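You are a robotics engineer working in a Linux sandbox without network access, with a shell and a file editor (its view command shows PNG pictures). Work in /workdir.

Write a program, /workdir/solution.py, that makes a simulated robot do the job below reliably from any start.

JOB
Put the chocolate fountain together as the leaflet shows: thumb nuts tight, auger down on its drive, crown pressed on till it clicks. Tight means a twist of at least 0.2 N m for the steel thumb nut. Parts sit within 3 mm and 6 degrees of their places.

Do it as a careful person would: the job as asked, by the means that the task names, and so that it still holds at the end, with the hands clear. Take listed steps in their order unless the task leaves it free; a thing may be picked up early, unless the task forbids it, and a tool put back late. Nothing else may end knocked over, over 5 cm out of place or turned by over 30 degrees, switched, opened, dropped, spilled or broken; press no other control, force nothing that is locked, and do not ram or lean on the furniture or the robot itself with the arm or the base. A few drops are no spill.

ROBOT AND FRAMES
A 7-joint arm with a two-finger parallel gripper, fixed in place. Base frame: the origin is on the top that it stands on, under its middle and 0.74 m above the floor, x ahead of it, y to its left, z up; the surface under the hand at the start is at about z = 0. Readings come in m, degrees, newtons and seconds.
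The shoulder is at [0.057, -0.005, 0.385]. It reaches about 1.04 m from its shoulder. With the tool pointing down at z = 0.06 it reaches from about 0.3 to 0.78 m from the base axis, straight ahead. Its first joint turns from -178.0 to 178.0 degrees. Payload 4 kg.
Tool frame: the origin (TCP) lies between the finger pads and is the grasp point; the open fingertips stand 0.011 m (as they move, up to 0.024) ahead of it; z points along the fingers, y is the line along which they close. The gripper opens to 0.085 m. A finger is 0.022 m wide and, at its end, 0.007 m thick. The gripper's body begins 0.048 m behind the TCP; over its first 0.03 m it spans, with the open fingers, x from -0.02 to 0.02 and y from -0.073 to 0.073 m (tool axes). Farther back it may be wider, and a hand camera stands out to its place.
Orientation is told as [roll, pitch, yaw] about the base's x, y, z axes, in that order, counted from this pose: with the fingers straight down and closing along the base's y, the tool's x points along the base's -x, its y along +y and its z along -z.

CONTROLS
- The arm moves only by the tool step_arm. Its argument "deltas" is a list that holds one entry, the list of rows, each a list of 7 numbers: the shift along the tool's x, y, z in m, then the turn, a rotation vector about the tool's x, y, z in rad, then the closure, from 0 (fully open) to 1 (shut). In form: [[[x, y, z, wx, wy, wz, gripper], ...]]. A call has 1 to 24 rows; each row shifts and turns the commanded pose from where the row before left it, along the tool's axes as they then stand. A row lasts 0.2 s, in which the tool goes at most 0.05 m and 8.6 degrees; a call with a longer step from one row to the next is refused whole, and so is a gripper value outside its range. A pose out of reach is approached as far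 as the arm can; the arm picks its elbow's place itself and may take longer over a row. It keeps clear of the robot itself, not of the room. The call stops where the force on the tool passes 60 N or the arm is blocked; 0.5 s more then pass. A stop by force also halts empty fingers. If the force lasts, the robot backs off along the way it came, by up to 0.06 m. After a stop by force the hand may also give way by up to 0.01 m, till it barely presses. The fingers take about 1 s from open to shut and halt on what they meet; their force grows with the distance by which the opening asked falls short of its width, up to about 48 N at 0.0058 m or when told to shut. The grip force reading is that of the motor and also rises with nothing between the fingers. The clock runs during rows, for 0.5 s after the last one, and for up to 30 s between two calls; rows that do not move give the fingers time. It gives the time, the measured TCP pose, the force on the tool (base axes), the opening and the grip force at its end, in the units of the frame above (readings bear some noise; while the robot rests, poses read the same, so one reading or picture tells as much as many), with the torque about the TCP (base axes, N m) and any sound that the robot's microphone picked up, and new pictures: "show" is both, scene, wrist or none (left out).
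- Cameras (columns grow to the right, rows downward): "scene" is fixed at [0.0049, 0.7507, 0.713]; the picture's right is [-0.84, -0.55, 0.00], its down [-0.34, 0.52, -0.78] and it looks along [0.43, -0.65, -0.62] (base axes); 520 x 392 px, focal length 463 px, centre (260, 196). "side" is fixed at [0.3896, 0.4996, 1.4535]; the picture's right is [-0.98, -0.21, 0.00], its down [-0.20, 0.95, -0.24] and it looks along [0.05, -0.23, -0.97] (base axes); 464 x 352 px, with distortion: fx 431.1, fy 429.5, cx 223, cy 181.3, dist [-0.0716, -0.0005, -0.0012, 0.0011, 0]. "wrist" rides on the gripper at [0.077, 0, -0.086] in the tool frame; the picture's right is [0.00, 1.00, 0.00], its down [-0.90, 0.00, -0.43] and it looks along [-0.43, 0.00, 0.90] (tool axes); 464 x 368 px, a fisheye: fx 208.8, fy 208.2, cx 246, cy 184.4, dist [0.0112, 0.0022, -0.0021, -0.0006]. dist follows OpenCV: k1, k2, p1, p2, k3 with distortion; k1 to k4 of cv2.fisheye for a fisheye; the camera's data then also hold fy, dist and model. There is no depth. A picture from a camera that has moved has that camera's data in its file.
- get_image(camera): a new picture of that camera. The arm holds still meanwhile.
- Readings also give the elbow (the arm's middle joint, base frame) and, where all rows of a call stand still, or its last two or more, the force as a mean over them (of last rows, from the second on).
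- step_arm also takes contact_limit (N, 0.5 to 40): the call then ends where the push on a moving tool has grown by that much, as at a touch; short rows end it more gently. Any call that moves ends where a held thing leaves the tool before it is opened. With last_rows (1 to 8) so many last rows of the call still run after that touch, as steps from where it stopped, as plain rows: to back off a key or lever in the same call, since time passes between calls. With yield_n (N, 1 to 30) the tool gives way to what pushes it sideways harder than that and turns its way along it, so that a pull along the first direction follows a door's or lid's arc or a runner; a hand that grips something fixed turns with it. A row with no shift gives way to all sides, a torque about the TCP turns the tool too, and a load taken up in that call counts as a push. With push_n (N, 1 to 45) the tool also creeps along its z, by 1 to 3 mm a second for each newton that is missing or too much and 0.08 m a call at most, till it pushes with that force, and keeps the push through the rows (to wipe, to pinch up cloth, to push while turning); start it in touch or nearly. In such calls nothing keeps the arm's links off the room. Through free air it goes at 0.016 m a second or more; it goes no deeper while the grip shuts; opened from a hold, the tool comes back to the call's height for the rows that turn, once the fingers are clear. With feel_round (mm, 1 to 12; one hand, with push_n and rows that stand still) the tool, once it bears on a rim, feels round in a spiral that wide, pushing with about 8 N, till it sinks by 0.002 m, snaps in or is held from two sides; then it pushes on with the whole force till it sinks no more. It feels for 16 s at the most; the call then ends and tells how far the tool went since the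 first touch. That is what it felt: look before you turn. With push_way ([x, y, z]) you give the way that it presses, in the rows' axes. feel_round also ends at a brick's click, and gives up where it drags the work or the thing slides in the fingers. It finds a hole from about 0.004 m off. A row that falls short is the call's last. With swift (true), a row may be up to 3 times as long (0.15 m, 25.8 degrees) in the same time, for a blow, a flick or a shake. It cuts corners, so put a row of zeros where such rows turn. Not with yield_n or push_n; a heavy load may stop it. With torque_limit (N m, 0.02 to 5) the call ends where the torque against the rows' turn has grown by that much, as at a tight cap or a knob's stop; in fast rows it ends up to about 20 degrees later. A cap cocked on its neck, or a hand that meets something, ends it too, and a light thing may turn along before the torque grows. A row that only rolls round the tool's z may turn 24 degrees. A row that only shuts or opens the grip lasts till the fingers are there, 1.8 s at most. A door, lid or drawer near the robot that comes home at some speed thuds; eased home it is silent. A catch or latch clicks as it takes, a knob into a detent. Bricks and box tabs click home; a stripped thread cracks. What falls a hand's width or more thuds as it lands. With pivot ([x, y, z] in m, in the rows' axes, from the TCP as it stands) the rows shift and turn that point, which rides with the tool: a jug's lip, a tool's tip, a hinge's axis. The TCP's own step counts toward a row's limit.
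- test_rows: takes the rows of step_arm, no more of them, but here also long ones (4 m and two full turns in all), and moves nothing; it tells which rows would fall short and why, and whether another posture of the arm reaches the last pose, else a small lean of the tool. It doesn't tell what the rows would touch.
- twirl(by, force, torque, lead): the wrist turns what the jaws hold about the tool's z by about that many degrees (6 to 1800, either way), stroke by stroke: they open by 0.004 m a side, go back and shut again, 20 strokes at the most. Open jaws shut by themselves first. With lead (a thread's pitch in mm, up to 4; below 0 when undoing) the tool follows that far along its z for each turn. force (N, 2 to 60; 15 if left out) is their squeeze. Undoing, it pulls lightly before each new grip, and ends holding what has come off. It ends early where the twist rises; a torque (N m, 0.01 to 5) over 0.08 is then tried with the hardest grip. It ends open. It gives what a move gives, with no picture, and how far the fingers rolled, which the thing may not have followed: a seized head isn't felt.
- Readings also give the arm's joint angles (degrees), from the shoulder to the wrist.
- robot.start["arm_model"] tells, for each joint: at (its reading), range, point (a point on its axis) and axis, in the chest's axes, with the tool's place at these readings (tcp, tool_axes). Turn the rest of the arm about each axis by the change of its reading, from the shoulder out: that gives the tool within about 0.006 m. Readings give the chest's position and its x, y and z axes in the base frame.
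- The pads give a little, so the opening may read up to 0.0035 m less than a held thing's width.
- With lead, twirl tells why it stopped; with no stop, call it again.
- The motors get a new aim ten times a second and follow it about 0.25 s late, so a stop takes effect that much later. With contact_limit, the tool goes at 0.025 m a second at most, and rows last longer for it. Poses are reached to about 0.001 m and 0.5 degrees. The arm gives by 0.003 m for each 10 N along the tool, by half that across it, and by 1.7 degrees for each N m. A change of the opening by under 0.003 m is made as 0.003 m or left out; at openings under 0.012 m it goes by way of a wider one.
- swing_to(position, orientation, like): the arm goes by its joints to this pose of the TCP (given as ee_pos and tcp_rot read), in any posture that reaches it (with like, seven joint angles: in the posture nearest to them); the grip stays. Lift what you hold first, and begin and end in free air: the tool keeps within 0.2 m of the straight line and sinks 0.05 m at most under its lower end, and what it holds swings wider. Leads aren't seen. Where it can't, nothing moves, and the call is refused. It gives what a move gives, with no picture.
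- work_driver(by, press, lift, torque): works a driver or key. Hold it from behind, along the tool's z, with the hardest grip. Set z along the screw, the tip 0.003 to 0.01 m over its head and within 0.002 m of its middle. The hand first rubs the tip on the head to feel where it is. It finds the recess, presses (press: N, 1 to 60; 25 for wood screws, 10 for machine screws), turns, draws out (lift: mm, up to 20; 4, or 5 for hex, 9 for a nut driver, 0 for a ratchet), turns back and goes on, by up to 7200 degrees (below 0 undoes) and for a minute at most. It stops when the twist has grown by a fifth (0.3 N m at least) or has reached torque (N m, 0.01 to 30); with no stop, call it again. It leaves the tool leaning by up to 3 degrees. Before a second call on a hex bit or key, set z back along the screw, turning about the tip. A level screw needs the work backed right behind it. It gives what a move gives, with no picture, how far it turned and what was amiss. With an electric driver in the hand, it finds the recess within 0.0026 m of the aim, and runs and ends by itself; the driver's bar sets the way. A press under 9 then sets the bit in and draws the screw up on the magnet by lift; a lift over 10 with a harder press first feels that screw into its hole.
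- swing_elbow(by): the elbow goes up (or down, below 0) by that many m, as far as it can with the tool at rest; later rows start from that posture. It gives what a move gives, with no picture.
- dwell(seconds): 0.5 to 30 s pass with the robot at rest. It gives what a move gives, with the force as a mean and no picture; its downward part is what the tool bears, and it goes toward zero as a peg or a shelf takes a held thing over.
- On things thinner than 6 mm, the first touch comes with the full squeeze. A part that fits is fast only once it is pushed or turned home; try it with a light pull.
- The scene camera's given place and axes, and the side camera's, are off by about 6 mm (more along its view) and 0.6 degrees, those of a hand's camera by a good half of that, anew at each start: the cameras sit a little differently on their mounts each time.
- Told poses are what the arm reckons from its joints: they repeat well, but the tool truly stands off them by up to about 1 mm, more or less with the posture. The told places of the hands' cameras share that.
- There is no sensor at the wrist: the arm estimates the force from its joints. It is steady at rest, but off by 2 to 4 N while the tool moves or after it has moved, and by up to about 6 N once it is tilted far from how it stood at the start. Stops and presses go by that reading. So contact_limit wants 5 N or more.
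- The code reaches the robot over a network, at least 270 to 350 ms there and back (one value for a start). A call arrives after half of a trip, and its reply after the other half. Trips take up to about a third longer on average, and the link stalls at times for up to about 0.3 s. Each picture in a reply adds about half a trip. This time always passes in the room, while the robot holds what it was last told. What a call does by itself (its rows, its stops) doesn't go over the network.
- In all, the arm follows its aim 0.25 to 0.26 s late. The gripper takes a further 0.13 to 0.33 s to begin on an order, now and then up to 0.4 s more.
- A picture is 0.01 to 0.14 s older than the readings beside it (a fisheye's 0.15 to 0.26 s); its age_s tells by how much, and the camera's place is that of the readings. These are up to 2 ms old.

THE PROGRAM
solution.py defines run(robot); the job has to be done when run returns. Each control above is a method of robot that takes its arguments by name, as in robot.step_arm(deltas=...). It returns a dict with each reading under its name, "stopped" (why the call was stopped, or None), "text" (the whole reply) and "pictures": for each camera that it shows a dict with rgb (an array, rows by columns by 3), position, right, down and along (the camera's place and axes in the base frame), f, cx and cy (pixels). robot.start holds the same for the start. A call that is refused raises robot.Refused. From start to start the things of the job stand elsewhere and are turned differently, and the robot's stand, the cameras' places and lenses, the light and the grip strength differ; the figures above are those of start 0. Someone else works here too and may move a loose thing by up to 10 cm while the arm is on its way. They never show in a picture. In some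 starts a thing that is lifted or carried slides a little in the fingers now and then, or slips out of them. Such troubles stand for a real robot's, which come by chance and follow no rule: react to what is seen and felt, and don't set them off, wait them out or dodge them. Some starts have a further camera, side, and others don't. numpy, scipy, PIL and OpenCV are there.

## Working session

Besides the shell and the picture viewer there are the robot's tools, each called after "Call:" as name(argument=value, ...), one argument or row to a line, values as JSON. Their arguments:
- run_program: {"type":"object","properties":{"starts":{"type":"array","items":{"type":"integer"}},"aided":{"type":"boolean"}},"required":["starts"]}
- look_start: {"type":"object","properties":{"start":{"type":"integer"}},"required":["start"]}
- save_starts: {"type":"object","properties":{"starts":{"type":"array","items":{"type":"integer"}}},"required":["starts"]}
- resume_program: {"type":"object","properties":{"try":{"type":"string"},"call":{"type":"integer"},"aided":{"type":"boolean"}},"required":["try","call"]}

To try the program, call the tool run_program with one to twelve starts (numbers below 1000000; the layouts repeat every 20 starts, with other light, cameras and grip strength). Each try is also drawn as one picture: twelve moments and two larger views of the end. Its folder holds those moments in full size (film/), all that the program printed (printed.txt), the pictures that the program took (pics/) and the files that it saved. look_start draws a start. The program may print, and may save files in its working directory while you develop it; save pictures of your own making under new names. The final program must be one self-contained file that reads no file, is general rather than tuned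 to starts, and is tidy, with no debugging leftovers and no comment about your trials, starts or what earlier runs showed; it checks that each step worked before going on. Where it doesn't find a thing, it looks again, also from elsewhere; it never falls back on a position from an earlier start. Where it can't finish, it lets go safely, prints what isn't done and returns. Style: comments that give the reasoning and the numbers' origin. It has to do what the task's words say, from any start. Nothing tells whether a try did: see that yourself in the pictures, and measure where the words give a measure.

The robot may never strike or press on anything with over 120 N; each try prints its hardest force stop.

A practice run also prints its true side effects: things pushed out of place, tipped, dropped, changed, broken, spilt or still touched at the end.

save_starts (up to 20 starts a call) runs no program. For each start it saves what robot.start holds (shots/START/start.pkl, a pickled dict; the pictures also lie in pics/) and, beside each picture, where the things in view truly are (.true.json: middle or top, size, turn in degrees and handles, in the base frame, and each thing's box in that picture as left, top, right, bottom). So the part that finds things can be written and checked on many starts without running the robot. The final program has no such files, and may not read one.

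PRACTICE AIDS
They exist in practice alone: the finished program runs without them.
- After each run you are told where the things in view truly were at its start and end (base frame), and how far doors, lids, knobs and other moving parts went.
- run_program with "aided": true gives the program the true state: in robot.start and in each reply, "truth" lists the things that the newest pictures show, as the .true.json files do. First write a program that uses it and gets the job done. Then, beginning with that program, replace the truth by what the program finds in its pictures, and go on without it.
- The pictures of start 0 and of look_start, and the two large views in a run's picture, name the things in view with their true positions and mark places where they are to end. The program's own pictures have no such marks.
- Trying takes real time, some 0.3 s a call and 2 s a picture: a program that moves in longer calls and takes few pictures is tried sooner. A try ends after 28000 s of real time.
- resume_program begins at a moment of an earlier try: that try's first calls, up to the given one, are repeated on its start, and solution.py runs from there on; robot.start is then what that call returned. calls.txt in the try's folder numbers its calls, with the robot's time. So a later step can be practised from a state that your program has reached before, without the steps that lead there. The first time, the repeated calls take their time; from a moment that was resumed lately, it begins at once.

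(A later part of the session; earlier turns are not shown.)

```bash
cd /workdir && cat src/g_job.py; cat dev/r.py dev/hook.py dev/rl.py dev/vx.py dev/m1.py dev/m2.py dev/c1.py build.sh
```

```text
# ---------------------------------------------------------------------------- handling parts

# width: as the jaws read it.  hold: height of the grip above the part's foot.  depth: how far
# ahead of the TCP that point lies.  leans: of the hand, the preferred one first.  mouth: height
# in the part of the hole that has to find its mate.  play: half of what that hole forgives.
Grip = namedtuple('Grip', 'width hold depth leans mouth play')
GRIPS = {
    'seal': Grip(0.026, 0.0065, 0.0205, (0, 8, -8), 0, 0.002),
    'column': Grip(0.038, 0.152, 0.008, (15, 22, 8, 30), 0, 0.0008),
    'nut': Grip(0.026, 0.011, 0.018, (20, 26, 32, 38, 44), 0, 0.001),
    'auger': Grip(0.012, 0.19, 0.016, (0, 10, -10, 18, -18), 0, 0.002),
    # What goes down the column is held from the side, so that the palm passes the auger's tip.
    'large': Grip(0.045, 0.040, 0.011, (-62, -66, -58), 0.0245, 0.0012),
    'middle': Grip(0.045, 0.040, 0.011, (-54, -58, -50, -62), 0.0245, 0.0012),
    'small': Grip(0.045, 0.040, 0.011, (-42, -35, -50, -58), 0.0245, 0.0012),
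    'sleeve': Grip(0.0455, 0.018, 0.011, (-56, -60, -52, -45, -64), 0, 0.0012),
    'crown': Grip(0.055, 0.022, 0.010, (0, 8, -8, 16), 0, 0.0015),
}
ALL_SIDES = range(0, 360, 15)
TOUCH = 7       # N: safely above the 2 to 4 N that the force reading is off while moving


def grip_pose(grip, foot, side, lean):
    axes = hand_axes(side, lean)
    higher = max(lean - 20, 0) / 6000       # keeps the pads' lower corner at the same height
    return foot + (grip.hold + higher) * UP - grip.depth * axes[:, 2], axes


def raised(pose, by):
    return pose[0] + by * UP, pose[1]


def body_balls(name):
    """A part as balls about its foot."""
    rods = []
    for inner, outer, bottom, top in SHAPES[kind(name)].body:
        radius = min((outer - inner) / 2 + 0.002, 0.012)
        inset = min(radius, (top - bottom) / 2)
        rods += [beads(at((outer - radius) * heading(a), bottom + inset),
                       at((outer - radius) * heading(a), top - inset), max(radius, 0.005))
                 for a in range(0, 360, 45)]
    if name == 'column':
        rods.append(beads((-0.058, 0, 0.006), (0.058, 0, 0.006), 0.012))
    return np.vstack(rods)


class Hand:
    """Takes a part, keeps track of how it sits in the fingers, and sets it down."""

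    def __init__(self, bench):
        self.bench, self.arm, self.room = bench, bench.arm, bench.room
        self.name = None
        self.part = None        # its Pose in the tool frame
        self.source = None      # the hand's pose where it was taken
        self.lean = 0

    def options(self, name, foot, lean, sides, lift, opening, skip=()):
        """The ways to come down on a part, or with it, that keep the hand clear of the rest."""
        hand, found = hand_balls(opening), []
        ground = 'board' if self.bench.on_board(foot) else 'table'
        for side in sides:
            pose = grip_pose(GRIPS[kind(name)], foot, side, lean)
            gap = min(self.room.clearance(placed(hand, *raised(pose, h)), (name, ground, *skip))
                      for h in np.linspace(0, lift, 4))
            if gap > 0.003:
                found.append((3000 * max(0, 0.012 - gap), [raised(pose, lift), pose], lean))
        return found

    def plan(self, name, places):
        """The grip that suits both where the part stands and places(lean), where it is to go."""
        grip, pose, plans = GRIPS[kind(name)], self.bench.things[name], []
        across = bearing(pose.axes[:, 1])
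        sides = (across, across + 180) if name == 'column' else ALL_SIDES
        for rank, lean in enumerate(grip.leans):
            if plans and min(cost for cost, _ in plans) < 12 * rank + 60:
                break
            pick = self.arm.choose(self.options(name, pose.foot, lean, sides, 0.06,
                                                min(grip.width + 0.024, WIDEST)))
            place = pick and self.arm.choose(places(lean), pick[1][0])
            if place:
                plans.append((pick[0] + place[0] + 12 * rank, pick))
        if not plans:
            raise Trouble('no grip for it is within reach')
        return min(plans, key=lambda plan: plan[0])[1]

    def come_to(self, name, places):
        """Bring the open jaws round a part; false if it has left its place."""
        arm, bench, grip = self.arm, self.bench, GRIPS[kind(name)]
        _, qs, (above, _), self.lean = self.plan(name, places)
        arm.jaws(min(grip.width + 0.024, WIDEST))
        arm.travel(above, qs[0])
        if not bench.still_there(name, bench.look()):
            return False
        pose = bench.things[name]
        side = bearing(np.cross(UP, above[1][:, 1]))
        if name == 'column':
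            side += wrap(bearing(pose.axes[:, 1]) - side, 180)
        self.source = grip_pose(grip, pose.foot, side, self.lean)
        arm.settle(raised(self.source, 0.04))
        if arm.move(self.source, step=0.005, contact_limit=10) or not bench.still_there(
                name, bench.look()) or apart(bench.things[name].foot, pose.foot) > 0.005:
            arm.move(raised(self.source, 0.06))
            return False
        return True

    def take(self, name, places):
        arm, bench, grip = self.arm, self.bench, GRIPS[kind(name)]
        for _ in range(3):
            if self.come_to(name, places):
                break
            print(f'{name}: not where it was, looking again')
            bench.find_again(name, bench.things[name].foot)
        else:
            raise Trouble('could not get the jaws round it')
        arm.jaws(max(grip.width - 0.012, 0))        # far enough under its width for full force
        if abs(arm.gap - grip.width) > 0.004:
            raise Trouble(f'the jaws closed to {1000 * arm.gap:.0f} mm')
        # The jaws have centred it.  It still stands, so one picture tells its place exactly.
        pose = bench.things[name]
        foot = pose.foot - arm.axes[:, 1] * (arm.axes[:, 1] @ (pose.foot - arm.p))
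        level = rot_z(bearing(arm.axes[:, 1]))
        level = level @ rot_z(wrap(bearing(pose.axes[:, 0]) - bearing(level[:, 0]), 180)
                              * (name == 'column'))
        bench.forget(name)
        self.name = name
        self.hold(fit([bench.look()], SHAPES[kind(name)], foot, level,
                      (0.5, 0.7, 0, 0, 0, 1.0 * (name == 'column'))))
        arm.move(raised(self.source, 0.06), step=0.015)

    def hold(self, pose):
        arm = self.arm
        self.part = Pose((pose.foot - arm.p) @ arm.axes, arm.axes.T @ pose.axes, pose.score)
        arm.load = placed(body_balls(self.name), self.part.foot, self.part.axes)

    def held_pose(self):
        arm = self.arm
        return Pose(arm.p + arm.axes @ self.part.foot, arm.axes @ self.part.axes, self.part.score)

    def check_hold(self, view):
        """See whether the part has slid in the fingers, and note how it sits now."""
        name, old, grip = self.name, self.held_pose(), GRIPS[kind(self.name)]
        if abs(self.arm.gap - grip.width) > 0.006:
            raise Lost('the jaws are empty')
        # Its own x runs from pad to pad: it can sink, and pivot about that line.  One picture
        # tells distance poorly, so a shift along the line of sight is read as sinking.
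        pivot = {'auger': 0.5, 'column': 1.5}.get(name, 2)
        new = fit([view], SHAPES[kind(name)], old.foot, old.axes,
                  (0.5, 0.3, 3, pivot, 0.2, 1.0 * (name == 'column')))
        if new.score < 0.7 * old.score:
            wide = fit([view], SHAPES[kind(name)], old.foot, old.axes, (0.7, 3, 6, 7, 0.5, 0))
            new = wide if wide.score > new.score + 0.05 else new
        shift = new.foot - old.foot + grip.mouth * (new.axes[:, 2] - old.axes[:, 2])
        tilt = np.degrees(np.linalg.norm(turn_of(old.axes.T @ new.axes)))
        DBG('hold',name,fm(1000*shift@old.axes),'tilt %.1f'%tilt,'s %.2f/%.2f'%(new.score,old.score))
        if new.score > 0.2 and (np.hypot(*shift[:2]) > grip.play or abs(shift[2]) > 0.003
                                or tilt > 5):
            self.hold(new._replace(score=old.score))

    def pose_for(self, foot, axes, yaw=None):
        """The hand's pose near `axes` that has the part upright with its foot at a place."""
        axes = rot_of(np.cross(axes @ self.part.axes[:, 2], UP)) @ axes
        if yaw is not None:
            axes = rot_z(wrap(yaw - bearing(axes @ self.part.axes[:, 0]), 180)) @ axes
        return foot - axes @ self.part.foot, axes

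    def lower(self, home, entry, enough, yaw=None):
        """Lower the part to its home till it bears; where it is stopped early, try round about.

        entry: height of its foot when it meets its mate.  enough: a height that shows it is in.
        """
        arm, axes, play = self.arm, self.arm.aim[1], GRIPS[kind(self.name)].play
        offsets = [np.zeros(3)] + [2 * play * ring * heading(a + 30 * ring) for ring in (1, 2)
                                   for a in (0, 180, 60, 240, 120, 300)]
        z = entry + 0.007
        for offset in offsets:
            arm.settle(self.pose_for(at(home + offset, z), axes, yaw))
            self.check_hold(self.bench.look())
            for depth, step in ((z, 0.003), (max(z - 0.02, home[2]), 0.002),
                                (min(home[2] + 0.008, z - 0.02), 0.005), (home[2] - 0.005, 0.002)):
                pose = self.pose_for(at(home + offset, max(depth, home[2] - 0.005)), axes, yaw)
                if arm.move(pose, step=step, contact_limit=TOUCH):
                    break
            stop = self.held_pose().foot[2]
            DBG('lower',self.name,fm(1000*offset[:2]),'stop %.1f'%(1000*stop),fm(arm.force))
            if stop < enough:
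                return
            z = min(stop + 0.007, max(entry, stop) + 0.007)
            arm.shift(0.007 * UP, step=0.004)
        raise Trouble('it does not go into its place')

    def let_go(self):
        """Open the jaws and draw the hand back and up."""
        arm, name, pose = self.arm, self.name, self.held_pose()
        arm.jaws(min(GRIPS[kind(name)].width + 0.016, WIDEST))
        self.name, arm.load = None, None
        self.bench.note(name, pose._replace(axes=rot_z(bearing(pose.axes[:, 0]))))

    def withdraw(self):
        arm = self.arm
        back = arm.aim[0] - 0.03 * arm.aim[1][:, 2]
        arm.move((back, arm.aim[1]), (back + 0.03 * UP, arm.aim[1]), step=0.015)


# ---------------------------------------------------------------------------- the job

# Heights of the parts' feet in the finished fountain, and of what they have to pass.
HOME = {'seal': 0.060, 'column': 0.072, 'nut 1': 0.0755, 'nut 2': 0.0755, 'auger': 0.068,
        'large': 0.100, 'sleeve 1': 0.142, 'middle': 0.143, 'sleeve 2': 0.185, 'small': 0.186,
        'crown': 0.232}
DRIVE_TOP, STUD_TOP, COLUMN_TOP, AUGER_TOP = 0.080, 0.093, 0.242, 0.268
PITCH = 0.00125


class Job:
    def __init__(self, robot):
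        self.arm = Arm(robot, Room())
        self.bench = Bench(self.arm)
        self.hand = Hand(self.bench)

    def home(self, name):
        things = self.bench.things
        bowl = things['bowl']
        if kind(name) == 'nut':
            way = bowl.axes[:, 0] * (1 if name == 'nut 1' else -1)
            return at(bowl.foot + STUD / 1000 * way, HOME[name])
        return at((bowl if name in ('seal', 'column') else things['column']).foot, HOME[name])

    def bring(self, name, clear, sides=ALL_SIDES, skip=()):
        """Fetch a part and hold it over its home, with its foot at the height `clear`."""
        def places(lean):
            return self.hand.options(name, self.home(name), lean, sides, clear - HOME[name],
                                     min(GRIPS[kind(name)].width + 0.016, WIDEST), skip)
        self.hand.take(name, places)
        self.arm.go_to_best(places(self.hand.lean))
        return self.look_ahead()

    def look_ahead(self):
        view = self.bench.look()
        self.hand.check_hold(view)
        return view

    def base_shift(self, view):
        """How the base lies off its noted place as seen from here, where the arm's own error
        differs from that in the pictures in which the base was measured."""
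        bowl = self.bench.things['bowl']
        seen = fit([view], SHAPES['bowl'], bowl.foot, UPRIGHT, (1.5, 1.5, 0, 0, 0, 0))
        DBG('base',fm(1000*(seen.foot-bowl.foot)[:2]),'%.2f'%seen.score)
        if seen.score < 0.2:
            raise Trouble('the base is not where it was')
        return seen.foot - bowl.foot

    def measure(self, name, spread=(1.5, 1.5, 3, 0, 0, 0)):
        """Note a placed part as two pictures from above show it; its height above its home."""
        arm, old = self.arm, self.bench.things[name]
        views = [self.bench.look()]
        arm.shift(0.05 * UP + 0.04 * arm.aim[1][:, 1])
        views.append(self.bench.look())
        pose = fit(views, SHAPES[kind(name)], old.foot, old.axes, spread)
        DBG('measure',name,fm(1000*(pose.foot-self.home(name))),'%.2f'%pose.score)
        if pose.score < 0.15:
            raise Trouble('it is not to be seen in its place')
        self.bench.note(name, pose)
        return pose.foot[2] - HOME[name]

    def seal(self):
        arm, hand = self.arm, self.hand
        view = self.bring('seal', STUD_TOP + 0.03, skip=('bowl',))
        hand.lower(self.home('seal') + self.base_shift(view), DRIVE_TOP, DRIVE_TOP)
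        for force in (10, 16, 22, 28, 36):      # a push fit
            arm.press(force)
            DBG('press',force,'%.1f'%(1000*hand.held_pose().foot[2]))
            if hand.held_pose().foot[2] < HOME['seal'] + 0.0005:
                break
        hand.let_go()
        hand.withdraw()
        if self.measure('seal', (0.7, 0.7, 4, 0, 0, 0)) > 0.002:
            raise Trouble('it is not down on the floor of the bowl')

    def column(self):
        hand, yaw = self.hand, bearing(self.bench.things['bowl'].axes[:, 0])
        view = self.bring('column', STUD_TOP + 0.03, (yaw + 90, yaw - 90))
        hand.lower(self.home('column') + self.base_shift(view), STUD_TOP, HOME['column'] + 0.006, yaw)
        hand.let_go()
        hand.withdraw()
        if self.measure('column', (1, 1, 3, 0, 0, 1)) > 0.004:
            raise Trouble('it is not down on its standoffs')

    def strokes(self, name, lean):
        """The arcs round a stud on which the hand clears the column: 60 degrees either way."""
        stud, found = self.home(name), []
        outward = bearing(stud - self.bench.things['bowl'].foot)
        for span in (90, 45):               # multiples of the 45 degrees between the nut's flats
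            for first in range(span - 60, 61, 15):
                sides = [outward + first - span * share for share in (0, 0.5, 1)]
                poses = [grip_pose(GRIPS['nut'], stud, side, lean) for side in sides]
                cost = 2.5 * (90 - span) + 0.5 * max(abs(first), abs(first - span))
                found.append((cost, [raised(poses[0], 0.06)] + poses, (sides[0], span, lean)))
        return found

    def nut(self, name):
        arm, hand = self.arm, self.hand
        hand.take(name, lambda lean: self.strokes(name, lean))
        _, stroke = arm.go_to_best(self.strokes(name, hand.lean))
        stud = self.home(name) + self.base_shift(self.look_ahead())
        hand.lower(at(stud, 0.083), STUD_TOP, STUD_TOP - 0.005)
        hand.let_go()
        self.screw(name, *stroke)

    def screw(self, name, first, span, lean):
        """Turn a nut down its stud, stroke by stroke, till it takes a twist."""
        arm, bench, grip = self.arm, self.bench, GRIPS['nut']
        foot, views, firm = bench.things[name].foot, [], 0
        loose, shut = grip.width + 0.010, grip.width - 0.008
        shares = np.linspace(0, 1, int(span / 8.3) + 2)
        for stroke in range(12 * 360 // span):          # the thread has six and a half turns
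            arc = [grip_pose(grip, foot - share * span / 360 * PITCH * UP, first - share * span, lean)
                   for share in shares]
            arm.move((*arc[0], loose), (*arc[0], shut))
            stopped = arm.move(*arc[1:], turn=8.5, torque_limit=0.35)
            if stopped:
                arm.rest()
            loaded, done = arm.torque[2], arm.aim
            force = arm.force
            arm.jaws(loose)
            if stopped:
                arm.rest()
                DBG('twist',name,stroke,'%.2f'%(loaded-arm.torque[2]),arm.gap)
                firm += loaded - arm.torque[2] > 0.28
                if firm == 2:
                    break
            foot = at(foot, max(foot[2] - span / 360 * PITCH, HOME[name]))
            views = [bench.look()] if stroke % 6 == 0 else []
            turned = np.linalg.norm(turn_of(arc[0][1].T @ done[1]))
            arm.move(*[pose for pose, share in zip(arc, shares)
                       if np.radians(share * span) <= turned][::-1], turn=8.5)
            if views:
                seen = fit(views + [bench.look()], SHAPES['nut'], foot, UPRIGHT, (1.5, 1.5, 2, 0, 0, 0))
                DBG('nut',stroke,fm(1000*(seen.foot-foot)),'z %.1f'%(1000*seen.foot[2]),'%.2f'%seen.score,fm(force))
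                if seen.score < 0.25:
                    raise Trouble('it is no longer on its stud')
                foot = at(seen.foot, max(seen.foot[2], HOME[name]))
        else:
            raise Trouble('it does not get tight')
        bench.note(name, Pose(foot, UPRIGHT, 1))
        self.hand.withdraw()
        if self.measure(name) > 0.0025:
            raise Trouble('it is tight before it is down')

    def measure_column(self):
        column = self.bench.things['column']
        views = [self.bench.look_at(at(column.foot, COLUMN_TOP), 0.16, turn, -10)
                 for turn in (45, -45)]
        top = fit(views, SHAPES['tube'], at(column.foot, HOME['column']), column.axes,
                  (1.5, 1.5, 0, 0, 0, 0))
        DBG('top',fm(1000*(top.foot-self.bench.things['bowl'].foot)[:2]),'%.2f'%top.score)
        if top.score < 0.15:
            raise Trouble('the column is not where it was')
        self.bench.note('column', top)

    def auger(self):
        hand = self.hand
        self.measure_column()
        self.bring('auger', COLUMN_TOP + 0.03, skip=('column',))
        hand.lower(self.home('auger'), COLUMN_TOP, DRIVE_TOP + 0.004)
        hand.let_go()
        hand.withdraw()
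        if self.measure('auger') > 0.0025:
            raise Trouble('it is not down on its drive')

    def ring(self, name):
        hand = self.hand
        self.bring(name, AUGER_TOP + 0.03)
        hand.lower(self.home(name), COLUMN_TOP - GRIPS[kind(name)].mouth, HOME[name] + 0.005)
        hand.let_go()
        hand.withdraw()

    def crown(self):
        arm, hand = self.arm, self.hand
        self.bring('crown', AUGER_TOP + 0.03, skip=('column', 'auger'))
        arm.sounds = []
        hand.lower(self.home('crown'), COLUMN_TOP, HOME['crown'] + 0.005)
        hand.let_go()
        hand.withdraw()
        # It would slide in the jaws, so the fingertips press on its floor, astride the auger.
        opening, axes = 0.021, hand_axes(bearing(arm.axes[:, 0]), 0)
        floor = self.home('crown') + (0.014 + fingertip(opening)) * UP
        arm.move((at(floor, arm.aim[0][2]), axes, opening))
        arm.settle((floor + 0.03 * UP, axes))
        arm.move((floor - 0.005 * UP, axes), step=0.003, contact_limit=TOUCH)
        for force in (12, 18, 24, 30, 36, 44):
            if any('snap' in sound for sound in arm.sounds):
                break
            arm.press(force)
            DBG('press',force,'%.1f'%(1000*(arm.p[2]-floor[2])),fm(arm.force),arm.gap,arm.sounds)
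        arm.shift(0.06 * UP, step=0.01)
        self.measure('crown', (1, 1, 2, 2, 2, 0))


def fm(a): return '['+' '.join('%.1f'%x for x in np.ravel(a))+']'
R=[None]
def DBG(*a):
    with open('dbg.txt','a') as f: print(R[0].n,*a,file=f)
def run(robot):
    robot=R[0]=Rec(robot); j=Job(robot); arm=j.arm; b=j.bench
    steps=[('survey',b.survey),('close',lambda:(b.room.blocks.pop('unknown'),b.look_closely())),('seal',j.seal),('column',j.column),('nut 1',lambda:j.nut('nut 1')),('nut 2',lambda:j.nut('nut 2')),('auger',j.auger)]+[(n,lambda n=n:j.ring(n)) for n in('large','sleeve 1','middle','sleeve 2','small')]+[('crown',j.crown)]
    for n,f in steps:
        robot.tag=n; DBG('==',n,arm.reply['clock'])
        try: f()
        except Trouble as e:
            print('TROUBLE',n,type(e).__name__,e,'call',robot.n); DBG('TROUBLE',e)
            arm.aim=(arm.p,arm.axes); arm.rest(2); robot.get_image(camera='scene'); robot.get_image(camera='wrist')
            if 'not down' not in str(e) and 'before it is down' not in str(e): break
        if n=='close': pickle.dump(({k:tuple(v) for k,v in b.things.items()},b.mount,b.room.rings,b.board),open('res.pkl','wb'))
# ---- dev hook
import pickle, time
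class Rec:
    def __init__(s,robot):
        s._r=robot; s.start=robot.start; s.Refused=robot.Refused; s.log=[]; s.n=0; s.tag=''; s.truth={}
        s._note('start',{},robot.start)
    def _note(s,name,kw,o):
        if o.get('truth') is not None: s.last_truth=o['truth']
        d={k:v for k,v in o.items() if k not in('pictures',)}
        d['pictures']={c:dict({k:v for k,v in p.items() if k!='rgb'},png=cv2.imencode('.png',p['rgb'])[1]) for c,p in (o.get('pictures') or {}).items()}
        with open('log.pkl','ab') as f: pickle.dump((s.n,name,kw,d,s.tag),f)
    def __getattr__(s,name):
        def call(**kw):
            o=getattr(s._r,name)(**kw); s.n+=1; s._note(name,kw,o); return o
        return call
def brief(o):
    t=[l for l in o['text'].split('\n') if not l.startswith(('chest','elbow','joint','clock','ee_pos','tcp_rot','ft_','finger','gripper','mean'))]
    return f"t{o['clock']} p{o['ee_pos']} r{o['tcp_rot']} F{o['ft_force']} M{o['ft_torque']} gap{o['finger_gap']} gf{o['gripper_force']} {' | '.join(t)[:260]}"
import pickle,glob,cv2,numpy as np,os
def rundir(n=None,s=None):
    if n is None: return sorted(glob.glob('/workdir/runs/*'))[-1]
    return sorted(glob.glob('/workdir/runs/%03d_start%s'%(int(n),'*' if s is None else s)))[0]
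def load(n=None,s=None,pics=True):
    out=[]
    with open(rundir(n,s)+'/log.pkl','rb') as f:
        while True:
            try: e=pickle.load(f)
            except EOFError: break
            if pics:
                for p in e[3]['pictures'].values(): p['rgb']=cv2.imdecode(p.pop('png'),1)
            out.append(e)
    return out
def shots(n=None,s=None):
    out=[];last=None
    for e in load(n,s):
        if 'ee_pos' in e[3]: last=e[3]
        for c,p in e[3]['pictures'].items(): out.append(dict(n=e[0],tag=e[4],pic=p,o=e[3],cam=c,r=last))
    return out
import sys,glob,pickle,json,os; sys.path.insert(0,'/workdir/dev')
for f in sorted(glob.glob('/workdir/src/*.py')): exec(compile(open(f).read(),f,'exec'))
from rl import shots,load
from mont import mont
NAMES={'shaft seal':'seal','fountain column':'column','fountain auger':'auger','large fountain tier':'large','middle fountain tier':'middle','small fountain tier':'small','spacer sleeve':'sleeve','fountain crown':'crown','steel thumb nut':'nut','chocolate fountain base':'bowl','fountain leaflet':'leaflet','fountain tray':'tray','fountain parts board':'board'}
def pose_of(r): return np.array(r['ee_pos']),Rotation.from_euler('xyz',r['tcp_rot'],degrees=True).as_matrix()@FINGERS_DOWN
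def view_of(s,mount=np.zeros(6)):
    v=View(s['pic'],*pose_of(s['r']),min(s['r']['finger_gap'],0.085),mount); v.tag=s['tag']; v.n=s['n']; v.r=s['r']
    v.truth=[dict(t,k=NAMES[t['name']],foot=at(t['centre'],t['foot_top_z'][0])) for t in (s['o'].get('truth') or []) if t['name'] in NAMES]
    return v
def wrist(n,s): return [x for x in shots(n,s) if x['cam']=='wrist']
def crop(v,pt,half,scale,wires=(),text=''):
    c=v.pixels(np.array(pt)); M=np.array([[scale,0,half*scale-scale*c[0]],[0,scale,half*scale-scale*c[1]]])
    im=cv2.warpAffine(np.clip(v.rgb,0,255).astype(np.uint8),M,(int(2*half*scale),)*2,flags=cv2.INTER_CUBIC)
    for P,col in wires:
        for u in v.pixels(P)@M[:,:2].T+M[:,2]: cv2.circle(im,(int(round(u[0]*16)),int(round(u[1]*16))),14,col,-1,cv2.LINE_AA,4)
    cv2.putText(im,text,(3,14),0,0.45,(255,255,0),1); return im
def drawn(v,wire,body,P):
    W=P.foot+wire[:,:3]@P.axes.T
    return W[v.shows(W)&unhidden(wire,body,(v.origin-P.foot)@P.axes)]
def drawn(v,shape,P):
    W=P.foot+shape.wire((v.origin-P.foot)@P.axes)[:,:3]@P.axes.T
    return W[v.shows(W)]
MOUNTS=pickle.load(open('/workdir/dev/mounts2.pkl','rb'))
def fm(a): return '['+' '.join('%5.1f'%x for x in np.ravel(a))+']'
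def tilt_of(axes): return np.degrees(np.arccos(np.clip(axes[2,2],-1,1)))
import sys; sys.path.insert(0,'/workdir/dev')
from rl import *; from mont import mont
n,s=sys.argv[1],sys.argv[2]
tags=sys.argv[3].split(',') if len(sys.argv)>3 else None
S=[x for x in shots(n,s) if x['cam']=='wrist' and (not tags or x['tag'] in tags)]
ims=[]
for x in S:
    im=x['pic']['rgb'].copy(); cv2.putText(im,f"{x['n']} {x['tag']}",(4,16),0,0.6,(255,255,0),2); ims.append(im)
mont(ims,int(sys.argv[4]) if len(sys.argv)>4 else 4,'/workdir/v/a.png')
print(len(S))
import sys; sys.path.insert(0,'/workdir/dev')
from rl import *; from mont import mont
# m2.py run start 'substr,substr' [cols] [crop x0,y0,x1,y1] [scale] [max]
n,s=sys.argv[1],sys.argv[2]
tags=sys.argv[3].split(',')
S=[x for x in shots(n,s) if x['cam']=='wrist' and any(t in x['tag'] for t in tags)]
c=[int(v) for v in sys.argv[5].split(',')] if len(sys.argv)>5 else [126,90,366,310]
sc=float(sys.argv[6]) if len(sys.argv)>6 else 1.6
S=S[:int(sys.argv[7])] if len(sys.argv)>7 else S
ims=[]
for x in S:
    im=cv2.resize(x['pic']['rgb'][c[1]:c[3],c[0]:c[2]],None,fx=sc,fy=sc,interpolation=cv2.INTER_CUBIC); cv2.putText(im,f"{x['n']} {x['tag']}",(4,16),0,0.6,(255,255,0),2); ims.append(im)
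mont(ims,int(sys.argv[4]) if len(sys.argv)>4 else 4,'/workdir/v/a.png')
print(len(S))
exec(open('/workdir/dev/vx.py').read())
ims=[]
for d in sorted(glob.glob('/workdir/runs/%03d_start*'%int(sys.argv[1]))):
    st=int(d.split('start')[1]); things,mount,rings,board=pickle.load(open(d+'/res.pkl','rb'))[:4]
    L=load(sys.argv[1],st,False); T={}
    for e in L[:30]:
        for t in e[3].get('truth') or []:
            if t['name'] in NAMES: T.setdefault((NAMES[t['name']],tuple(t['centre'])),t)
    out=[]
    for n,(foot,axes,score) in things.items():
        t=min([t for (k,c),t in T.items() if k==kind(n)],key=lambda t:apart(t['centre'],foot))
        out.append(f"{n[:4]} {1000*apart(t['centre'],foot):.1f}/{100*score:.0f}"+(f"/y{wrap(bearing(axes[:,0])-t['yaw'],180):.1f}" if n in('bowl','column') else ''))
    print(st,fm(mount[:3]*1000),len(rings.get('leaflet',[])),' '.join(out))
    im=np.full((480,400,3),255,np.uint8); px=lambda p:(int(60+p[0]*320),int(230-p[1]*320))
    for n,rs in rings.items():
        for r in rs: cv2.circle(im,px(r),max(int(r[3]*320),1),(int(min(r[5],.3)*800),0,255-int(min(r[5],.3)*800)) if n=='leaflet' else (90,90,90),1)
    for (k,c),t in T.items():
        if k=='leaflet': cv2.polylines(im,[np.array([px(c+rot_z(t['yaw'])@[a*.21,b*.096,0]) for a,b in((1,1),(1,-1),(-1,-1),(-1,1))])],True,(0,160,0),2)
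    cv2.putText(im,str(st),(4,16),0,.6,(0,0,0)); ims.append(im)
    if len(sys.argv)>2:
        W=[s for s in wrist(sys.argv[1],st)][1:]; ims+=[W[i]['pic']['rgb'] for i in (2,3,5)]
mont(ims,4,'/workdir/v/a.png')
#!/bin/sh
# usage: build.sh extra files...   (dev build) ; no args: final build
cd /workdir
cat src/*.py "$@" > solution.py
python3 -m py_compile solution.py
```

```bash
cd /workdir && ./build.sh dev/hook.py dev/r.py
```

```text
(no output)
```

Call:
run_program(
  starts=[40,49,50,51],
  aided=true,
)

```text
start 40: the program ran to its end; ended at 221 s after 129 calls; force stops 0; side effects: none; picture: runs/019_start40/film.png
truly, at the start (base frame, m): chocolate fountain base middle [0.485, -0.026, 0.047], turned 127.0 degrees; shaft seal middle [0.368, 0.204, 0.024], turned 108.0 degrees; fountain column middle [0.168, 0.185, 0.105], turned 108.0 degrees; fountain auger middle [0.129, 0.304, 0.104], turned 108.0 degrees; large fountain tier middle [0.731, -0.268, 0.025], turned 133.0 degrees; spacer sleeve middle [0.282, 0.178, 0.032], turned 108.0 degrees; middle fountain tier middle [0.727, -0.112, 0.025], turned 133.0 degrees; spacer sleeve middle [0.254, 0.261, 0.032], turned 108.0 degrees; small fountain tier middle [0.856, -0.172, 0.025], turned 133.0 degrees; fountain crown middle [0.226, 0.345, 0.034], turned 108.0 degrees; steel thumb nut middle [0.342, 0.28, 0.028], turned 108.0 degrees; steel thumb nut middle [0.317, 0.356, 0.028], turned 108.0 degrees; fountain parts board middle [0.244, 0.258, 0.01], turned 108.0 degrees
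truly, at the end (base frame, m): chocolate fountain base middle [0.485, -0.026, 0.047], turned 127.0 degrees; fountain column middle [0.486, -0.026, 0.157], turned 126.0 degrees; fountain auger middle [0.129, 0.304, 0.104], turned 108.0 degrees; large fountain tier middle [0.731, -0.268, 0.025], turned 133.0 degrees; spacer sleeve middle [0.282, 0.178, 0.032], turned 108.0 degrees; middle fountain tier middle [0.727, -0.112, 0.025], turned 133.0 degrees; spacer sleeve middle [0.254, 0.261, 0.032], turned 108.0 degrees; small fountain tier middle [0.856, -0.172, 0.025], turned 133.0 degrees; fountain crown middle [0.226, 0.345, 0.034], turned 108.0 degrees; steel thumb nut middle [0.349, 0.287, 0.028], turned 114.0 degrees; steel thumb nut middle [0.317, 0.356, 0.028], turned 108.0 degrees; fountain parts board middle [0.244, 0.258, 0.01], turned 108.0 degrees
TROUBLE nut 1 Lost the part slipped out of the fingers call 126

start 49: the program ran to its end; ended at 1434 s after 808 calls; force stops 0; side effects: none; picture: runs/019_start49/film.png
truly, at the start (base frame, m): chocolate fountain base middle [0.444, -0.143, 0.047], turned -114.0 degrees; shaft seal middle [0.432, 0.097, 0.024], turned 96.0 degrees; fountain column middle [0.233, 0.121, 0.105], turned 96.0 degrees; fountain auger middle [0.22, 0.245, 0.104], turned 96.0 degrees; large fountain tier middle [0.388, -0.544, 0.025], turned 96.0 degrees; spacer sleeve middle [0.342, 0.089, 0.032], turned 96.0 degrees; middle fountain tier middle [0.478, -0.417, 0.025], turned 96.0 degrees; spacer sleeve middle [0.333, 0.177, 0.032], turned 96.0 degrees; small fountain tier middle [0.545, -0.543, 0.025], turned 96.0 degrees; fountain crown middle [0.323, 0.264, 0.034], turned 96.0 degrees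; steel thumb nut middle [0.423, 0.177, 0.028], turned 96.0 degrees; steel thumb nut middle [0.414, 0.256, 0.028], turned 96.0 degrees; fountain parts board middle [0.323, 0.176, 0.01], turned 96.0 degrees
truly, at the end (base frame, m): chocolate fountain base middle [0.445, -0.142, 0.047], turned -113.0 degrees; shaft seal middle [0.445, -0.142, 0.064], turned 52.0 degrees; fountain column middle [0.445, -0.142, 0.157], turned 66.0 degrees; fountain auger middle [0.445, -0.142, 0.168], turned -25.0 degrees; large fountain tier middle [0.445, -0.142, 0.121], turned 108.0 degrees; spacer sleeve middle [0.445, -0.142, 0.197], turned 97.0 degrees; middle fountain tier middle [0.445, -0.142, 0.164], turned 95.0 degrees; spacer sleeve middle [0.445, -0.142, 0.154], turned 78.0 degrees; small fountain tier middle [0.445, -0.142, 0.208], turned 81.0 degrees; fountain crown middle [0.445, -0.142, 0.246], turned -8.0 degrees; steel thumb nut middle [0.465, -0.094, 0.083], turned 169.0 degrees; steel thumb nut middle [0.424, -0.19, 0.083], turned -109.0 degrees
TROUBLE auger Trouble it is not down on its drive call 561

start 50: the program ran to its end; ended at 186 s after 105 calls; force stops 0; side effects: none; picture: runs/019_start50/film.png
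truly, at the start (base frame, m): chocolate fountain base middle [0.418, -0.123, 0.047], turned -3.0 degrees; shaft seal middle [0.423, 0.112, 0.024], turned 88.0 degrees; fountain column middle [0.229, 0.162, 0.105], turned 88.0 degrees; fountain auger middle [0.233, 0.287, 0.104], turned 88.0 degrees; large fountain tier middle [0.351, -0.449, 0.025], turned 92.0 degrees; spacer sleeve middle [0.333, 0.116, 0.032], turned 88.0 degrees; middle fountain tier middle [0.449, -0.327, 0.025], turned 92.0 degrees; spacer sleeve middle [0.336, 0.204, 0.032], turned 88.0 degrees; small fountain tier middle [0.508, -0.457, 0.025], turned 92.0 degrees; fountain crown middle [0.338, 0.292, 0.034], turned 88.0 degrees; steel thumb nut middle [0.425, 0.192, 0.028], turned 88.0 degrees; steel thumb nut middle [0.428, 0.272, 0.028], turned 88.0 degrees; fountain parts board middle [0.326, 0.205, 0.01], turned 88.0 degrees
truly, at the end (base frame, m): chocolate fountain base middle [0.418, -0.123, 0.047], turned -3.0 degrees; shaft seal middle [0.419, -0.123, 0.064], turned 54.0 degrees; fountain column middle [0.418, -0.123, 0.157], turned -3.0 degrees; fountain auger middle [0.233, 0.287, 0.104], turned 88.0 degrees; large fountain tier middle [0.351, -0.449, 0.025], turned 92.0 degrees; spacer sleeve middle [0.333, 0.116, 0.032], turned 88.0 degrees; middle fountain tier middle [0.449, -0.327, 0.025], turned 92.0 degrees; spacer sleeve middle [0.336, 0.204, 0.032], turned 88.0 degrees; small fountain tier middle [0.508, -0.457, 0.025], turned 92.0 degrees; fountain crown middle [0.338, 0.292, 0.034], turned 88.0 degrees; steel thumb nut middle [0.425, 0.192, 0.028], turned 88.0 degrees; steel thumb nut middle [0.428, 0.272, 0.028], turned 88.0 degrees; fountain tray middle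 [0.416, -0.395, 0.006], turned 92.0 degrees
TROUBLE nut 1 Trouble no grip for it is within reach call 102

start 51: the program ran to its end; ended at 665 s after 370 calls; force stops 0; side effects: none; picture: runs/019_start51/film.png
truly, at the start (base frame, m): chocolate fountain base middle [0.43, 0.344, 0.047], turned 9.0 degrees; shaft seal middle [0.23, 0.434, 0.024], turned 177.0 degrees; fountain column middle [0.174, 0.241, 0.105], turned 177.0 degrees; fountain auger middle [0.05, 0.248, 0.104], turned 177.0 degrees; large fountain tier middle [0.784, 0.307, 0.025], turned -178.0 degrees; spacer sleeve middle [0.223, 0.344, 0.032], turned 177.0 degrees; middle fountain tier middle [0.662, 0.404, 0.025], turned -178.0 degrees; spacer sleeve middle [0.135, 0.349, 0.032], turned 177.0 degrees; small fountain tier middle [0.792, 0.464, 0.025], turned -178.0 degrees; fountain crown middle [0.047, 0.353, 0.034], turned 177.0 degrees; steel thumb nut middle [0.15, 0.438, 0.028], turned 177.0 degrees; steel thumb nut middle [0.07, 0.442, 0.028], turned 177.0 degrees; fountain leaflet middle [0.641, -0.009, 0.133], turned 167.0 degrees; fountain tray middle [0.729, 0.372, 0.006], turned -178.0 degrees
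truly, at the end (base frame, m): chocolate fountain base middle [0.43, 0.345, 0.047], turned 10.0 degrees; shaft seal middle [0.43, 0.345, 0.064], turned 155.0 degrees; fountain column middle [0.43, 0.346, 0.157], turned -170.0 degrees; fountain auger middle [0.05, 0.248, 0.104], turned 177.0 degrees; large fountain tier middle [0.784, 0.307, 0.025], turned -178.0 degrees; spacer sleeve middle [0.223, 0.344, 0.032], turned 177.0 degrees; middle fountain tier middle [0.662, 0.404, 0.025], turned -178.0 degrees; spacer sleeve middle [0.135, 0.349, 0.032], turned 177.0 degrees; small fountain tier middle [0.792, 0.464, 0.025], turned -178.0 degrees; fountain crown middle [0.047, 0.353, 0.034], turned 177.0 degrees; steel thumb nut middle [0.15, 0.438, 0.028], turned 177.0 degrees; steel thumb nut middle [0.481, 0.353, 0.083], turned 119.0 degrees; fountain tray middle [0.729, 0.372, 0.006], turned -178.0 degrees; fountain parts board middle [0.135, 0.339, 0.01], turned 177.0 degrees; fountain leaflet middle [0.641, -0.009, 0.133], turned 167.0 degrees
TROUBLE nut 1 Trouble it does not get tight call 367
```

```bash
cd /workdir; for s in 49 40 50 51; do echo "#### $s"; cat runs/019_start$s/dbg.txt; done
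```

```text
#### 49
0 == survey 0.0
15 == close 26.0
28 == seal 75.7
44 hold seal [0.6 -0.6 -1.2] tilt 2.9 s 0.50/0.52
44 base [0.5 -0.7] 0.53
48 hold seal [0.6 -0.6 -1.4] tilt 1.8 s 0.47/0.52
52 lower seal [0.0 0.0] stop 64.6 [-0.8 1.4 -3.0]
53 press 10 63.8
54 press 16 62.0
55 press 22 59.9
60 measure seal [1.2 -1.1 -0.9] 0.45
60 == column 123.8
76 hold column [0.1 0.3 0.3] tilt 0.3 s 0.49/0.57
76 base [-0.7 0.3] 0.44
80 hold column [0.2 0.1 0.6] tilt 0.2 s 0.40/0.57
84 lower column [0.0 0.0] stop 72.0 [-0.9 0.7 -2.1]
89 measure column [-0.3 1.1 -2.2] 0.35
89 == nut 1 169.4
104 hold nut 1 [-0.3 -0.1 0.9] tilt 0.2 s 0.68/0.61
104 base [-1.1 -0.7] 0.46
108 hold nut 1 [0.5 -0.1 0.6] tilt 0.1 s 0.73/0.61
111 lower nut 1 [0.0 0.0] stop 83.3 [-0.5 0.3 -2.1]
117 twist nut 1 0 -0.03 0.036
120 nut 0 [0.4 0.3 0.2] z 83.2 0.47 [-2.6 -0.4 -2.4]
145 twist nut 1 6 0.02 0.036
148 nut 6 [0.1 0.7 0.5] z 81.9 0.43 [-2.7 0.5 -1.9]
157 twist nut 1 8 0.01 0.036
163 twist nut 1 9 -0.03 0.036
177 twist nut 1 12 0.00 0.036
180 nut 12 [-0.2 -0.5 -0.1] z 79.9 0.49 [-2.6 1.5 -1.7]
189 twist nut 1 14 -0.03 0.036
195 twist nut 1 15 0.01 0.0364
210 nut 18 [-0.0 0.3 0.3] z 78.4 0.47 [-4.0 2.9 -0.5]
219 twist nut 1 20 -0.02 0.0356
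225 twist nut 1 21 -0.01 0.0356
239 twist nut 1 24 -0.02 0.036
242 nut 24 [-0.3 -0.1 0.2] z 76.7 0.46 [-1.8 1.8 -3.2]
251 twist nut 1 26 -0.17 0.036
257 twist nut 1 27 -0.15 0.036
263 twist nut 1 28 0.24 0.0364
269 twist nut 1 29 0.02 0.036
275 twist nut 1 30 0.24 0.0364
278 nut 30 [0.2 -1.0 0.1] z 75.6 0.46 [0.5 -2.0 -2.9]
283 twist nut 1 31 0.34 0.0364
289 twist nut 1 32 0.08 0.0364
295 twist nut 1 33 0.02 0.0364
301 twist nut 1 34 0.05 0.036
307 twist nut 1 35 0.23 0.036
313 twist nut 1 36 0.14 0.036
316 nut 36 [0.1 -0.5 -0.2] z 75.3 0.49 [0.5 -1.4 -1.7]
321 twist nut 1 37 0.07 0.036
327 twist nut 1 38 -0.10 0.036
333 twist nut 1 39 0.02 0.036
339 twist nut 1 40 0.17 0.036
345 twist nut 1 41 -0.33 0.036
351 twist nut 1 42 0.00 0.036
354 nut 42 [0.1 0.4 -0.1] z 75.4 0.47 [1.0 -1.8 -2.2]
359 twist nut 1 43 -0.02 0.036
365 twist nut 1 44 0.31 0.036
369 measure nut 1 [-1.1 1.3 1.8] 0.44
369 == nut 2 675.3
384 hold nut 2 [-0.5 -0.2 -0.3] tilt 0.4 s 0.65/0.61
384 base [-0.2 0.9] 0.43
388 hold nut 2 [-0.7 0.1 -0.2] tilt 0.3 s 0.58/0.61
391 lower nut 2 [0.0 0.0] stop 83.6 [-1.2 1.8 1.2]
398 nut 0 [0.7 -0.7 0.4] z 83.6 0.40 [1.8 0.9 0.3]
423 twist nut 2 6 -0.01 0.036
426 nut 6 [-0.1 0.0 -0.2] z 81.6 0.47 [0.7 0.6 0.0]
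452 nut 12 [0.3 0.3 0.2] z 79.9 0.46 [0.3 2.8 -0.6]
478 nut 18 [0.0 -0.4 -0.2] z 77.9 0.47 [0.3 -0.5 -1.2]
503 twist nut 2 24 0.10 0.036
506 nut 24 [-0.0 -0.1 0.6] z 76.6 0.45 [1.2 -0.3 0.7]
511 twist nut 2 25 0.13 0.0356
517 twist nut 2 26 0.37 0.0364
523 twist nut 2 27 0.50 0.0364
527 measure nut 2 [0.3 0.9 -0.1] 0.46
527 == auger 1006.5
533 top [2.0 2.5] 0.33
547 hold auger [0.8 -0.6 1.5] tilt 0.5 s 0.48/0.42
551 hold auger [0.7 -1.1 2.1] tilt 0.6 s 0.44/0.42
556 lower auger [0.0 0.0] stop 76.9 [-4.4 -3.6 1.1]
561 measure auger [-1.9 -0.5 10.3] 0.31
561 TROUBLE it is not down on its drive
564 == large 1070.4
578 hold large [0.1 0.3 -1.1] tilt 0.5 s 0.44/0.42
582 hold large [-0.2 0.4 -1.5] tilt 0.9 s 0.43/0.42
586 lower large [0.0 0.0] stop 100.1 [-1.2 -2.0 -0.9]
588 == sleeve 1 1114.6
603 hold sleeve 1 [0.1 -0.3 -1.0] tilt 0.1 s 0.56/0.45
607 hold sleeve 1 [-0.4 -0.4 1.9] tilt 0.3 s 0.50/0.45
609 lower sleeve 1 [0.0 0.0] stop 241.9 [-0.3 -0.8 -1.0]
614 hold sleeve 1 [0.2 -0.3 -0.1] tilt 0.0 s 0.50/0.45
616 lower sleeve 1 [2.1 1.2] stop 241.8 [0.9 -1.5 -1.2]
621 hold sleeve 1 [-0.2 -0.3 -0.1] tilt 0.3 s 0.57/0.45
624 lower sleeve 1 [-2.1 -1.2] stop 179.6 [-1.6 -1.6 -5.8]
629 hold sleeve 1 [-0.4 -0.1 -2.1] tilt 0.1 s 0.30/0.45
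631 lower sleeve 1 [0.0 2.4] stop 178.0 [-2.0 -5.4 -6.3]
636 hold sleeve 1 [-0.1 -0.8 2.9] tilt 1.3 s 0.29/0.45
638 lower sleeve 1 [-0.0 -2.4] stop 179.9 [-0.9 -0.6 -5.2]
643 hold sleeve 1 [-0.4 -0.2 -2.0] tilt 0.1 s 0.30/0.45
645 lower sleeve 1 [-2.1 1.2] stop 175.9 [0.2 -5.5 -6.9]
650 hold sleeve 1 [-0.3 -0.3 1.7] tilt 0.1 s 0.28/0.45
652 lower sleeve 1 [2.1 -1.2] stop 175.1 [-3.6 -1.0 -6.6]
657 hold sleeve 1 [-0.4 -0.0 0.9] tilt 0.2 s 0.25/0.45
659 lower sleeve 1 [2.4 4.2] stop 172.1 [-1.3 -5.7 -5.4]
664 hold sleeve 1 [-0.4 -0.1 2.3] tilt 0.1 s 0.25/0.45
668 lower sleeve 1 [-2.4 -4.2] stop 141.8 [0.9 0.3 -2.8]
670 == middle 1223.4
685 hold middle [-0.7 0.4 -1.4] tilt 1.8 s 0.38/0.40
689 hold middle [-0.2 0.3 -1.0] tilt 1.3 s 0.38/0.40
693 lower middle [0.0 0.0] stop 143.2 [-0.7 -1.7 -1.8]
695 == sleeve 2 1264.0
710 hold sleeve 2 [0.0 0.5 -0.2] tilt 1.0 s 0.50/0.46
714 hold sleeve 2 [0.2 0.2 -1.3] tilt 0.1 s 0.56/0.46
716 lower sleeve 2 [0.0 0.0] stop 241.7 [0.2 -0.9 -2.3]
721 hold sleeve 2 [-0.0 0.5 -0.4] tilt 0.5 s 0.56/0.46
723 lower sleeve 2 [2.1 1.2] stop 241.8 [0.6 -0.8 -1.6]
728 hold sleeve 2 [-0.2 0.5 -0.2] tilt 1.0 s 0.48/0.46
732 lower sleeve 2 [-2.1 -1.2] stop 185.1 [0.7 -1.0 -1.8]
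734 == small 1319.1
749 hold small [0.2 0.2 -1.8] tilt 4.2 s 0.40/0.27
753 hold small [0.4 -0.3 -1.5] tilt 4.1 s 0.39/0.27
755 lower small [0.0 0.0] stop 219.2 [0.2 -0.4 -3.7]
760 hold small [0.4 0.1 -1.8] tilt 1.5 s 0.40/0.27
762 lower small [2.1 1.2] stop 218.6 [0.1 -0.4 -3.0]
767 hold small [0.4 0.4 -0.7] tilt 1.8 s 0.42/0.27
771 lower small [-2.1 -1.2] stop 186.3 [2.6 -1.2 -0.4]
773 == crown 1375.5
785 hold crown [-0.2 -0.1 1.4] tilt 0.1 s 0.41/0.46
789 hold crown [-0.3 -0.2 0.9] tilt 0.2 s 0.46/0.46
793 lower crown [0.0 0.0] stop 232.8 [-4.4 -0.3 11.3]
801 press 12 0.5 [-4.7 -1.4 12.0] 0.0204 []
802 press 18 0.4 [-6.3 -0.8 17.8] 0.0204 []
803 press 24 0.1 [-7.9 -0.2 23.9] 0.0204 []
804 press 30 -0.7 [-8.9 0.3 30.4] 0.0208 ['heard: snap']
808 measure crown [-1.1 -1.4 -0.2] 0.34
#### 40
0 == survey 0.0
15 == close 24.7
28 == seal 75.6
43 hold seal [-0.1 -0.5 -0.7] tilt 2.1 s 0.56/0.49
43 base [-0.3 0.3] 0.65
47 hold seal [0.2 -0.7 -0.1] tilt 2.2 s 0.46/0.49
51 lower seal [0.0 0.0] stop 64.3 [1.2 -1.8 -0.9]
52 press 10 63.6
53 press 16 60.1
58 measure seal [1.0 0.1 -1.0] 0.52
58 == column 120.4
74 hold column [0.5 0.1 -1.1] tilt 2.4 s 0.51/0.53
74 base [-0.1 0.2] 0.50
78 hold column [0.5 0.0 -1.3] tilt 2.8 s 0.46/0.53
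80 lower column [0.0 0.0] stop 89.7 [0.7 -2.5 -1.7]
85 hold column [0.4 0.9 -1.8] tilt 2.0 s 0.45/0.53
87 lower column [1.4 0.8] stop 87.3 [0.4 -1.4 0.1]
92 hold column [0.0 -0.8 0.3] tilt 1.2 s 0.46/0.53
94 lower column [-1.4 -0.8] stop 87.6 [0.7 -1.4 -2.1]
99 hold column [0.1 -1.0 0.6] tilt 1.3 s 0.45/0.53
101 lower column [0.0 1.6] stop 88.7 [0.1 -1.7 -1.9]
106 hold column [0.2 -0.2 0.3] tilt 0.3 s 0.46/0.53
110 lower column [-0.0 -1.6] stop 72.3 [0.2 -0.3 -0.8]
115 measure column [0.6 -0.1 -2.6] 0.41
115 == nut 1 199.5
126 TROUBLE the part slipped out of the fingers
#### 50
0 == survey 0.0
15 == close 24.5
28 == seal 71.3
44 hold seal [-0.4 -0.2 -1.8] tilt 2.4 s 0.58/0.45
44 base [-0.7 1.0] 0.65
48 hold seal [0.4 -0.5 -0.8] tilt 1.8 s 0.43/0.45
52 lower seal [0.0 0.0] stop 66.2 [0.6 0.9 -1.5]
53 press 10 64.3
54 press 16 61.3
55 press 22 59.5
60 measure seal [0.9 0.5 -0.3] 0.48
60 == column 117.7
75 hold column [1.0 0.2 1.5] tilt 0.7 s 0.50/0.54
75 base [0.0 0.4] 0.53
79 hold column [-0.7 0.1 -0.7] tilt 0.4 s 0.44/0.54
81 lower column [0.0 0.0] stop 89.6 [0.2 1.8 -3.0]
86 hold column [-0.0 0.0 -0.5] tilt 0.7 s 0.46/0.54
88 lower column [1.4 0.8] stop 89.2 [-0.6 0.4 -2.3]
93 hold column [-0.4 0.1 -1.0] tilt 0.5 s 0.45/0.54
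97 lower column [-1.4 -0.8] stop 73.6 [0.7 0.5 -2.0]
102 measure column [-0.2 0.5 -2.0] 0.41
102 == nut 1 180.2
102 TROUBLE no grip for it is within reach
#### 51
0 == survey 0.0
15 == close 24.2
29 == seal 74.8
45 hold seal [-0.2 -0.5 -1.6] tilt 2.5 s 0.53/0.63
45 base [-0.4 0.0] 0.57
49 hold seal [0.1 -0.5 -0.3] tilt 3.0 s 0.52/0.63
51 lower seal [0.0 0.0] stop 72.6 [1.0 -0.1 0.7]
52 press 10 68.4
53 press 16 59.5
58 measure seal [0.7 0.3 -1.3] 0.52
58 == column 117.0
72 hold column [-0.4 0.5 0.5] tilt 0.3 s 0.52/0.53
72 base [-0.1 0.1] 0.52
76 hold column [-0.3 0.4 0.4] tilt 0.5 s 0.47/0.53
80 lower column [0.0 0.0] stop 72.3 [0.6 0.9 -2.5]
85 measure column [0.2 1.0 -2.3] 0.44
85 == nut 1 159.9
100 hold nut 1 [-0.5 -0.3 -0.0] tilt 0.6 s 0.60/0.59
100 base [-0.2 0.1] 0.48
104 hold nut 1 [-0.3 -0.3 -0.1] tilt 0.8 s 0.62/0.59
108 lower nut 1 [0.0 0.0] stop 83.5 [-2.6 -1.6 9.6]
115 nut 0 [0.5 0.6 0.1] z 83.3 0.59 [-1.4 0.4 -0.6]
141 nut 6 [-0.4 -0.1 -0.2] z 81.3 0.55 [1.8 -3.5 -0.3]
167 nut 12 [0.4 -0.1 -0.1] z 79.3 0.56 [2.6 -2.2 -0.2]
193 nut 18 [0.1 -0.1 0.4] z 77.8 0.55 [0.5 -2.5 -0.4]
214 twist nut 1 23 0.01 0.036
220 twist nut 1 24 -0.07 0.036
223 nut 24 [-0.7 -0.3 -0.3] z 75.6 0.49 [0.1 0.2 0.6]
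228 twist nut 1 25 -0.06 0.036
234 twist nut 1 26 -0.14 0.036
240 twist nut 1 27 0.03 0.036
246 twist nut 1 28 -0.08 0.036
252 twist nut 1 29 0.14 0.036
258 twist nut 1 30 -0.03 0.036
261 nut 30 [0.4 0.2 0.4] z 75.9 0.45 [0.6 -0.3 0.7]
266 twist nut 1 31 0.22 0.036
272 twist nut 1 32 0.05 0.036
278 twist nut 1 33 -0.10 0.036
284 twist nut 1 34 0.21 0.036
290 twist nut 1 35 0.13 0.036
296 twist nut 1 36 0.01 0.036
299 nut 36 [-0.3 -0.0 0.3] z 75.8 0.42 [-0.1 0.0 -0.1]
304 twist nut 1 37 0.15 0.036
310 twist nut 1 38 0.29 0.036
316 twist nut 1 39 0.00 0.036
322 twist nut 1 40 -0.18 0.036
328 twist nut 1 41 0.18 0.036
334 twist nut 1 42 -0.09 0.036
337 nut 42 [0.2 0.2 0.3] z 75.8 0.41 [0.6 -0.3 0.1]
342 twist nut 1 43 -0.20 0.036
348 twist nut 1 44 0.05 0.036
354 twist nut 1 45 -0.07 0.036
360 twist nut 1 46 0.01 0.036
366 twist nut 1 47 0.00 0.036
367 TROUBLE it does not get tight
```

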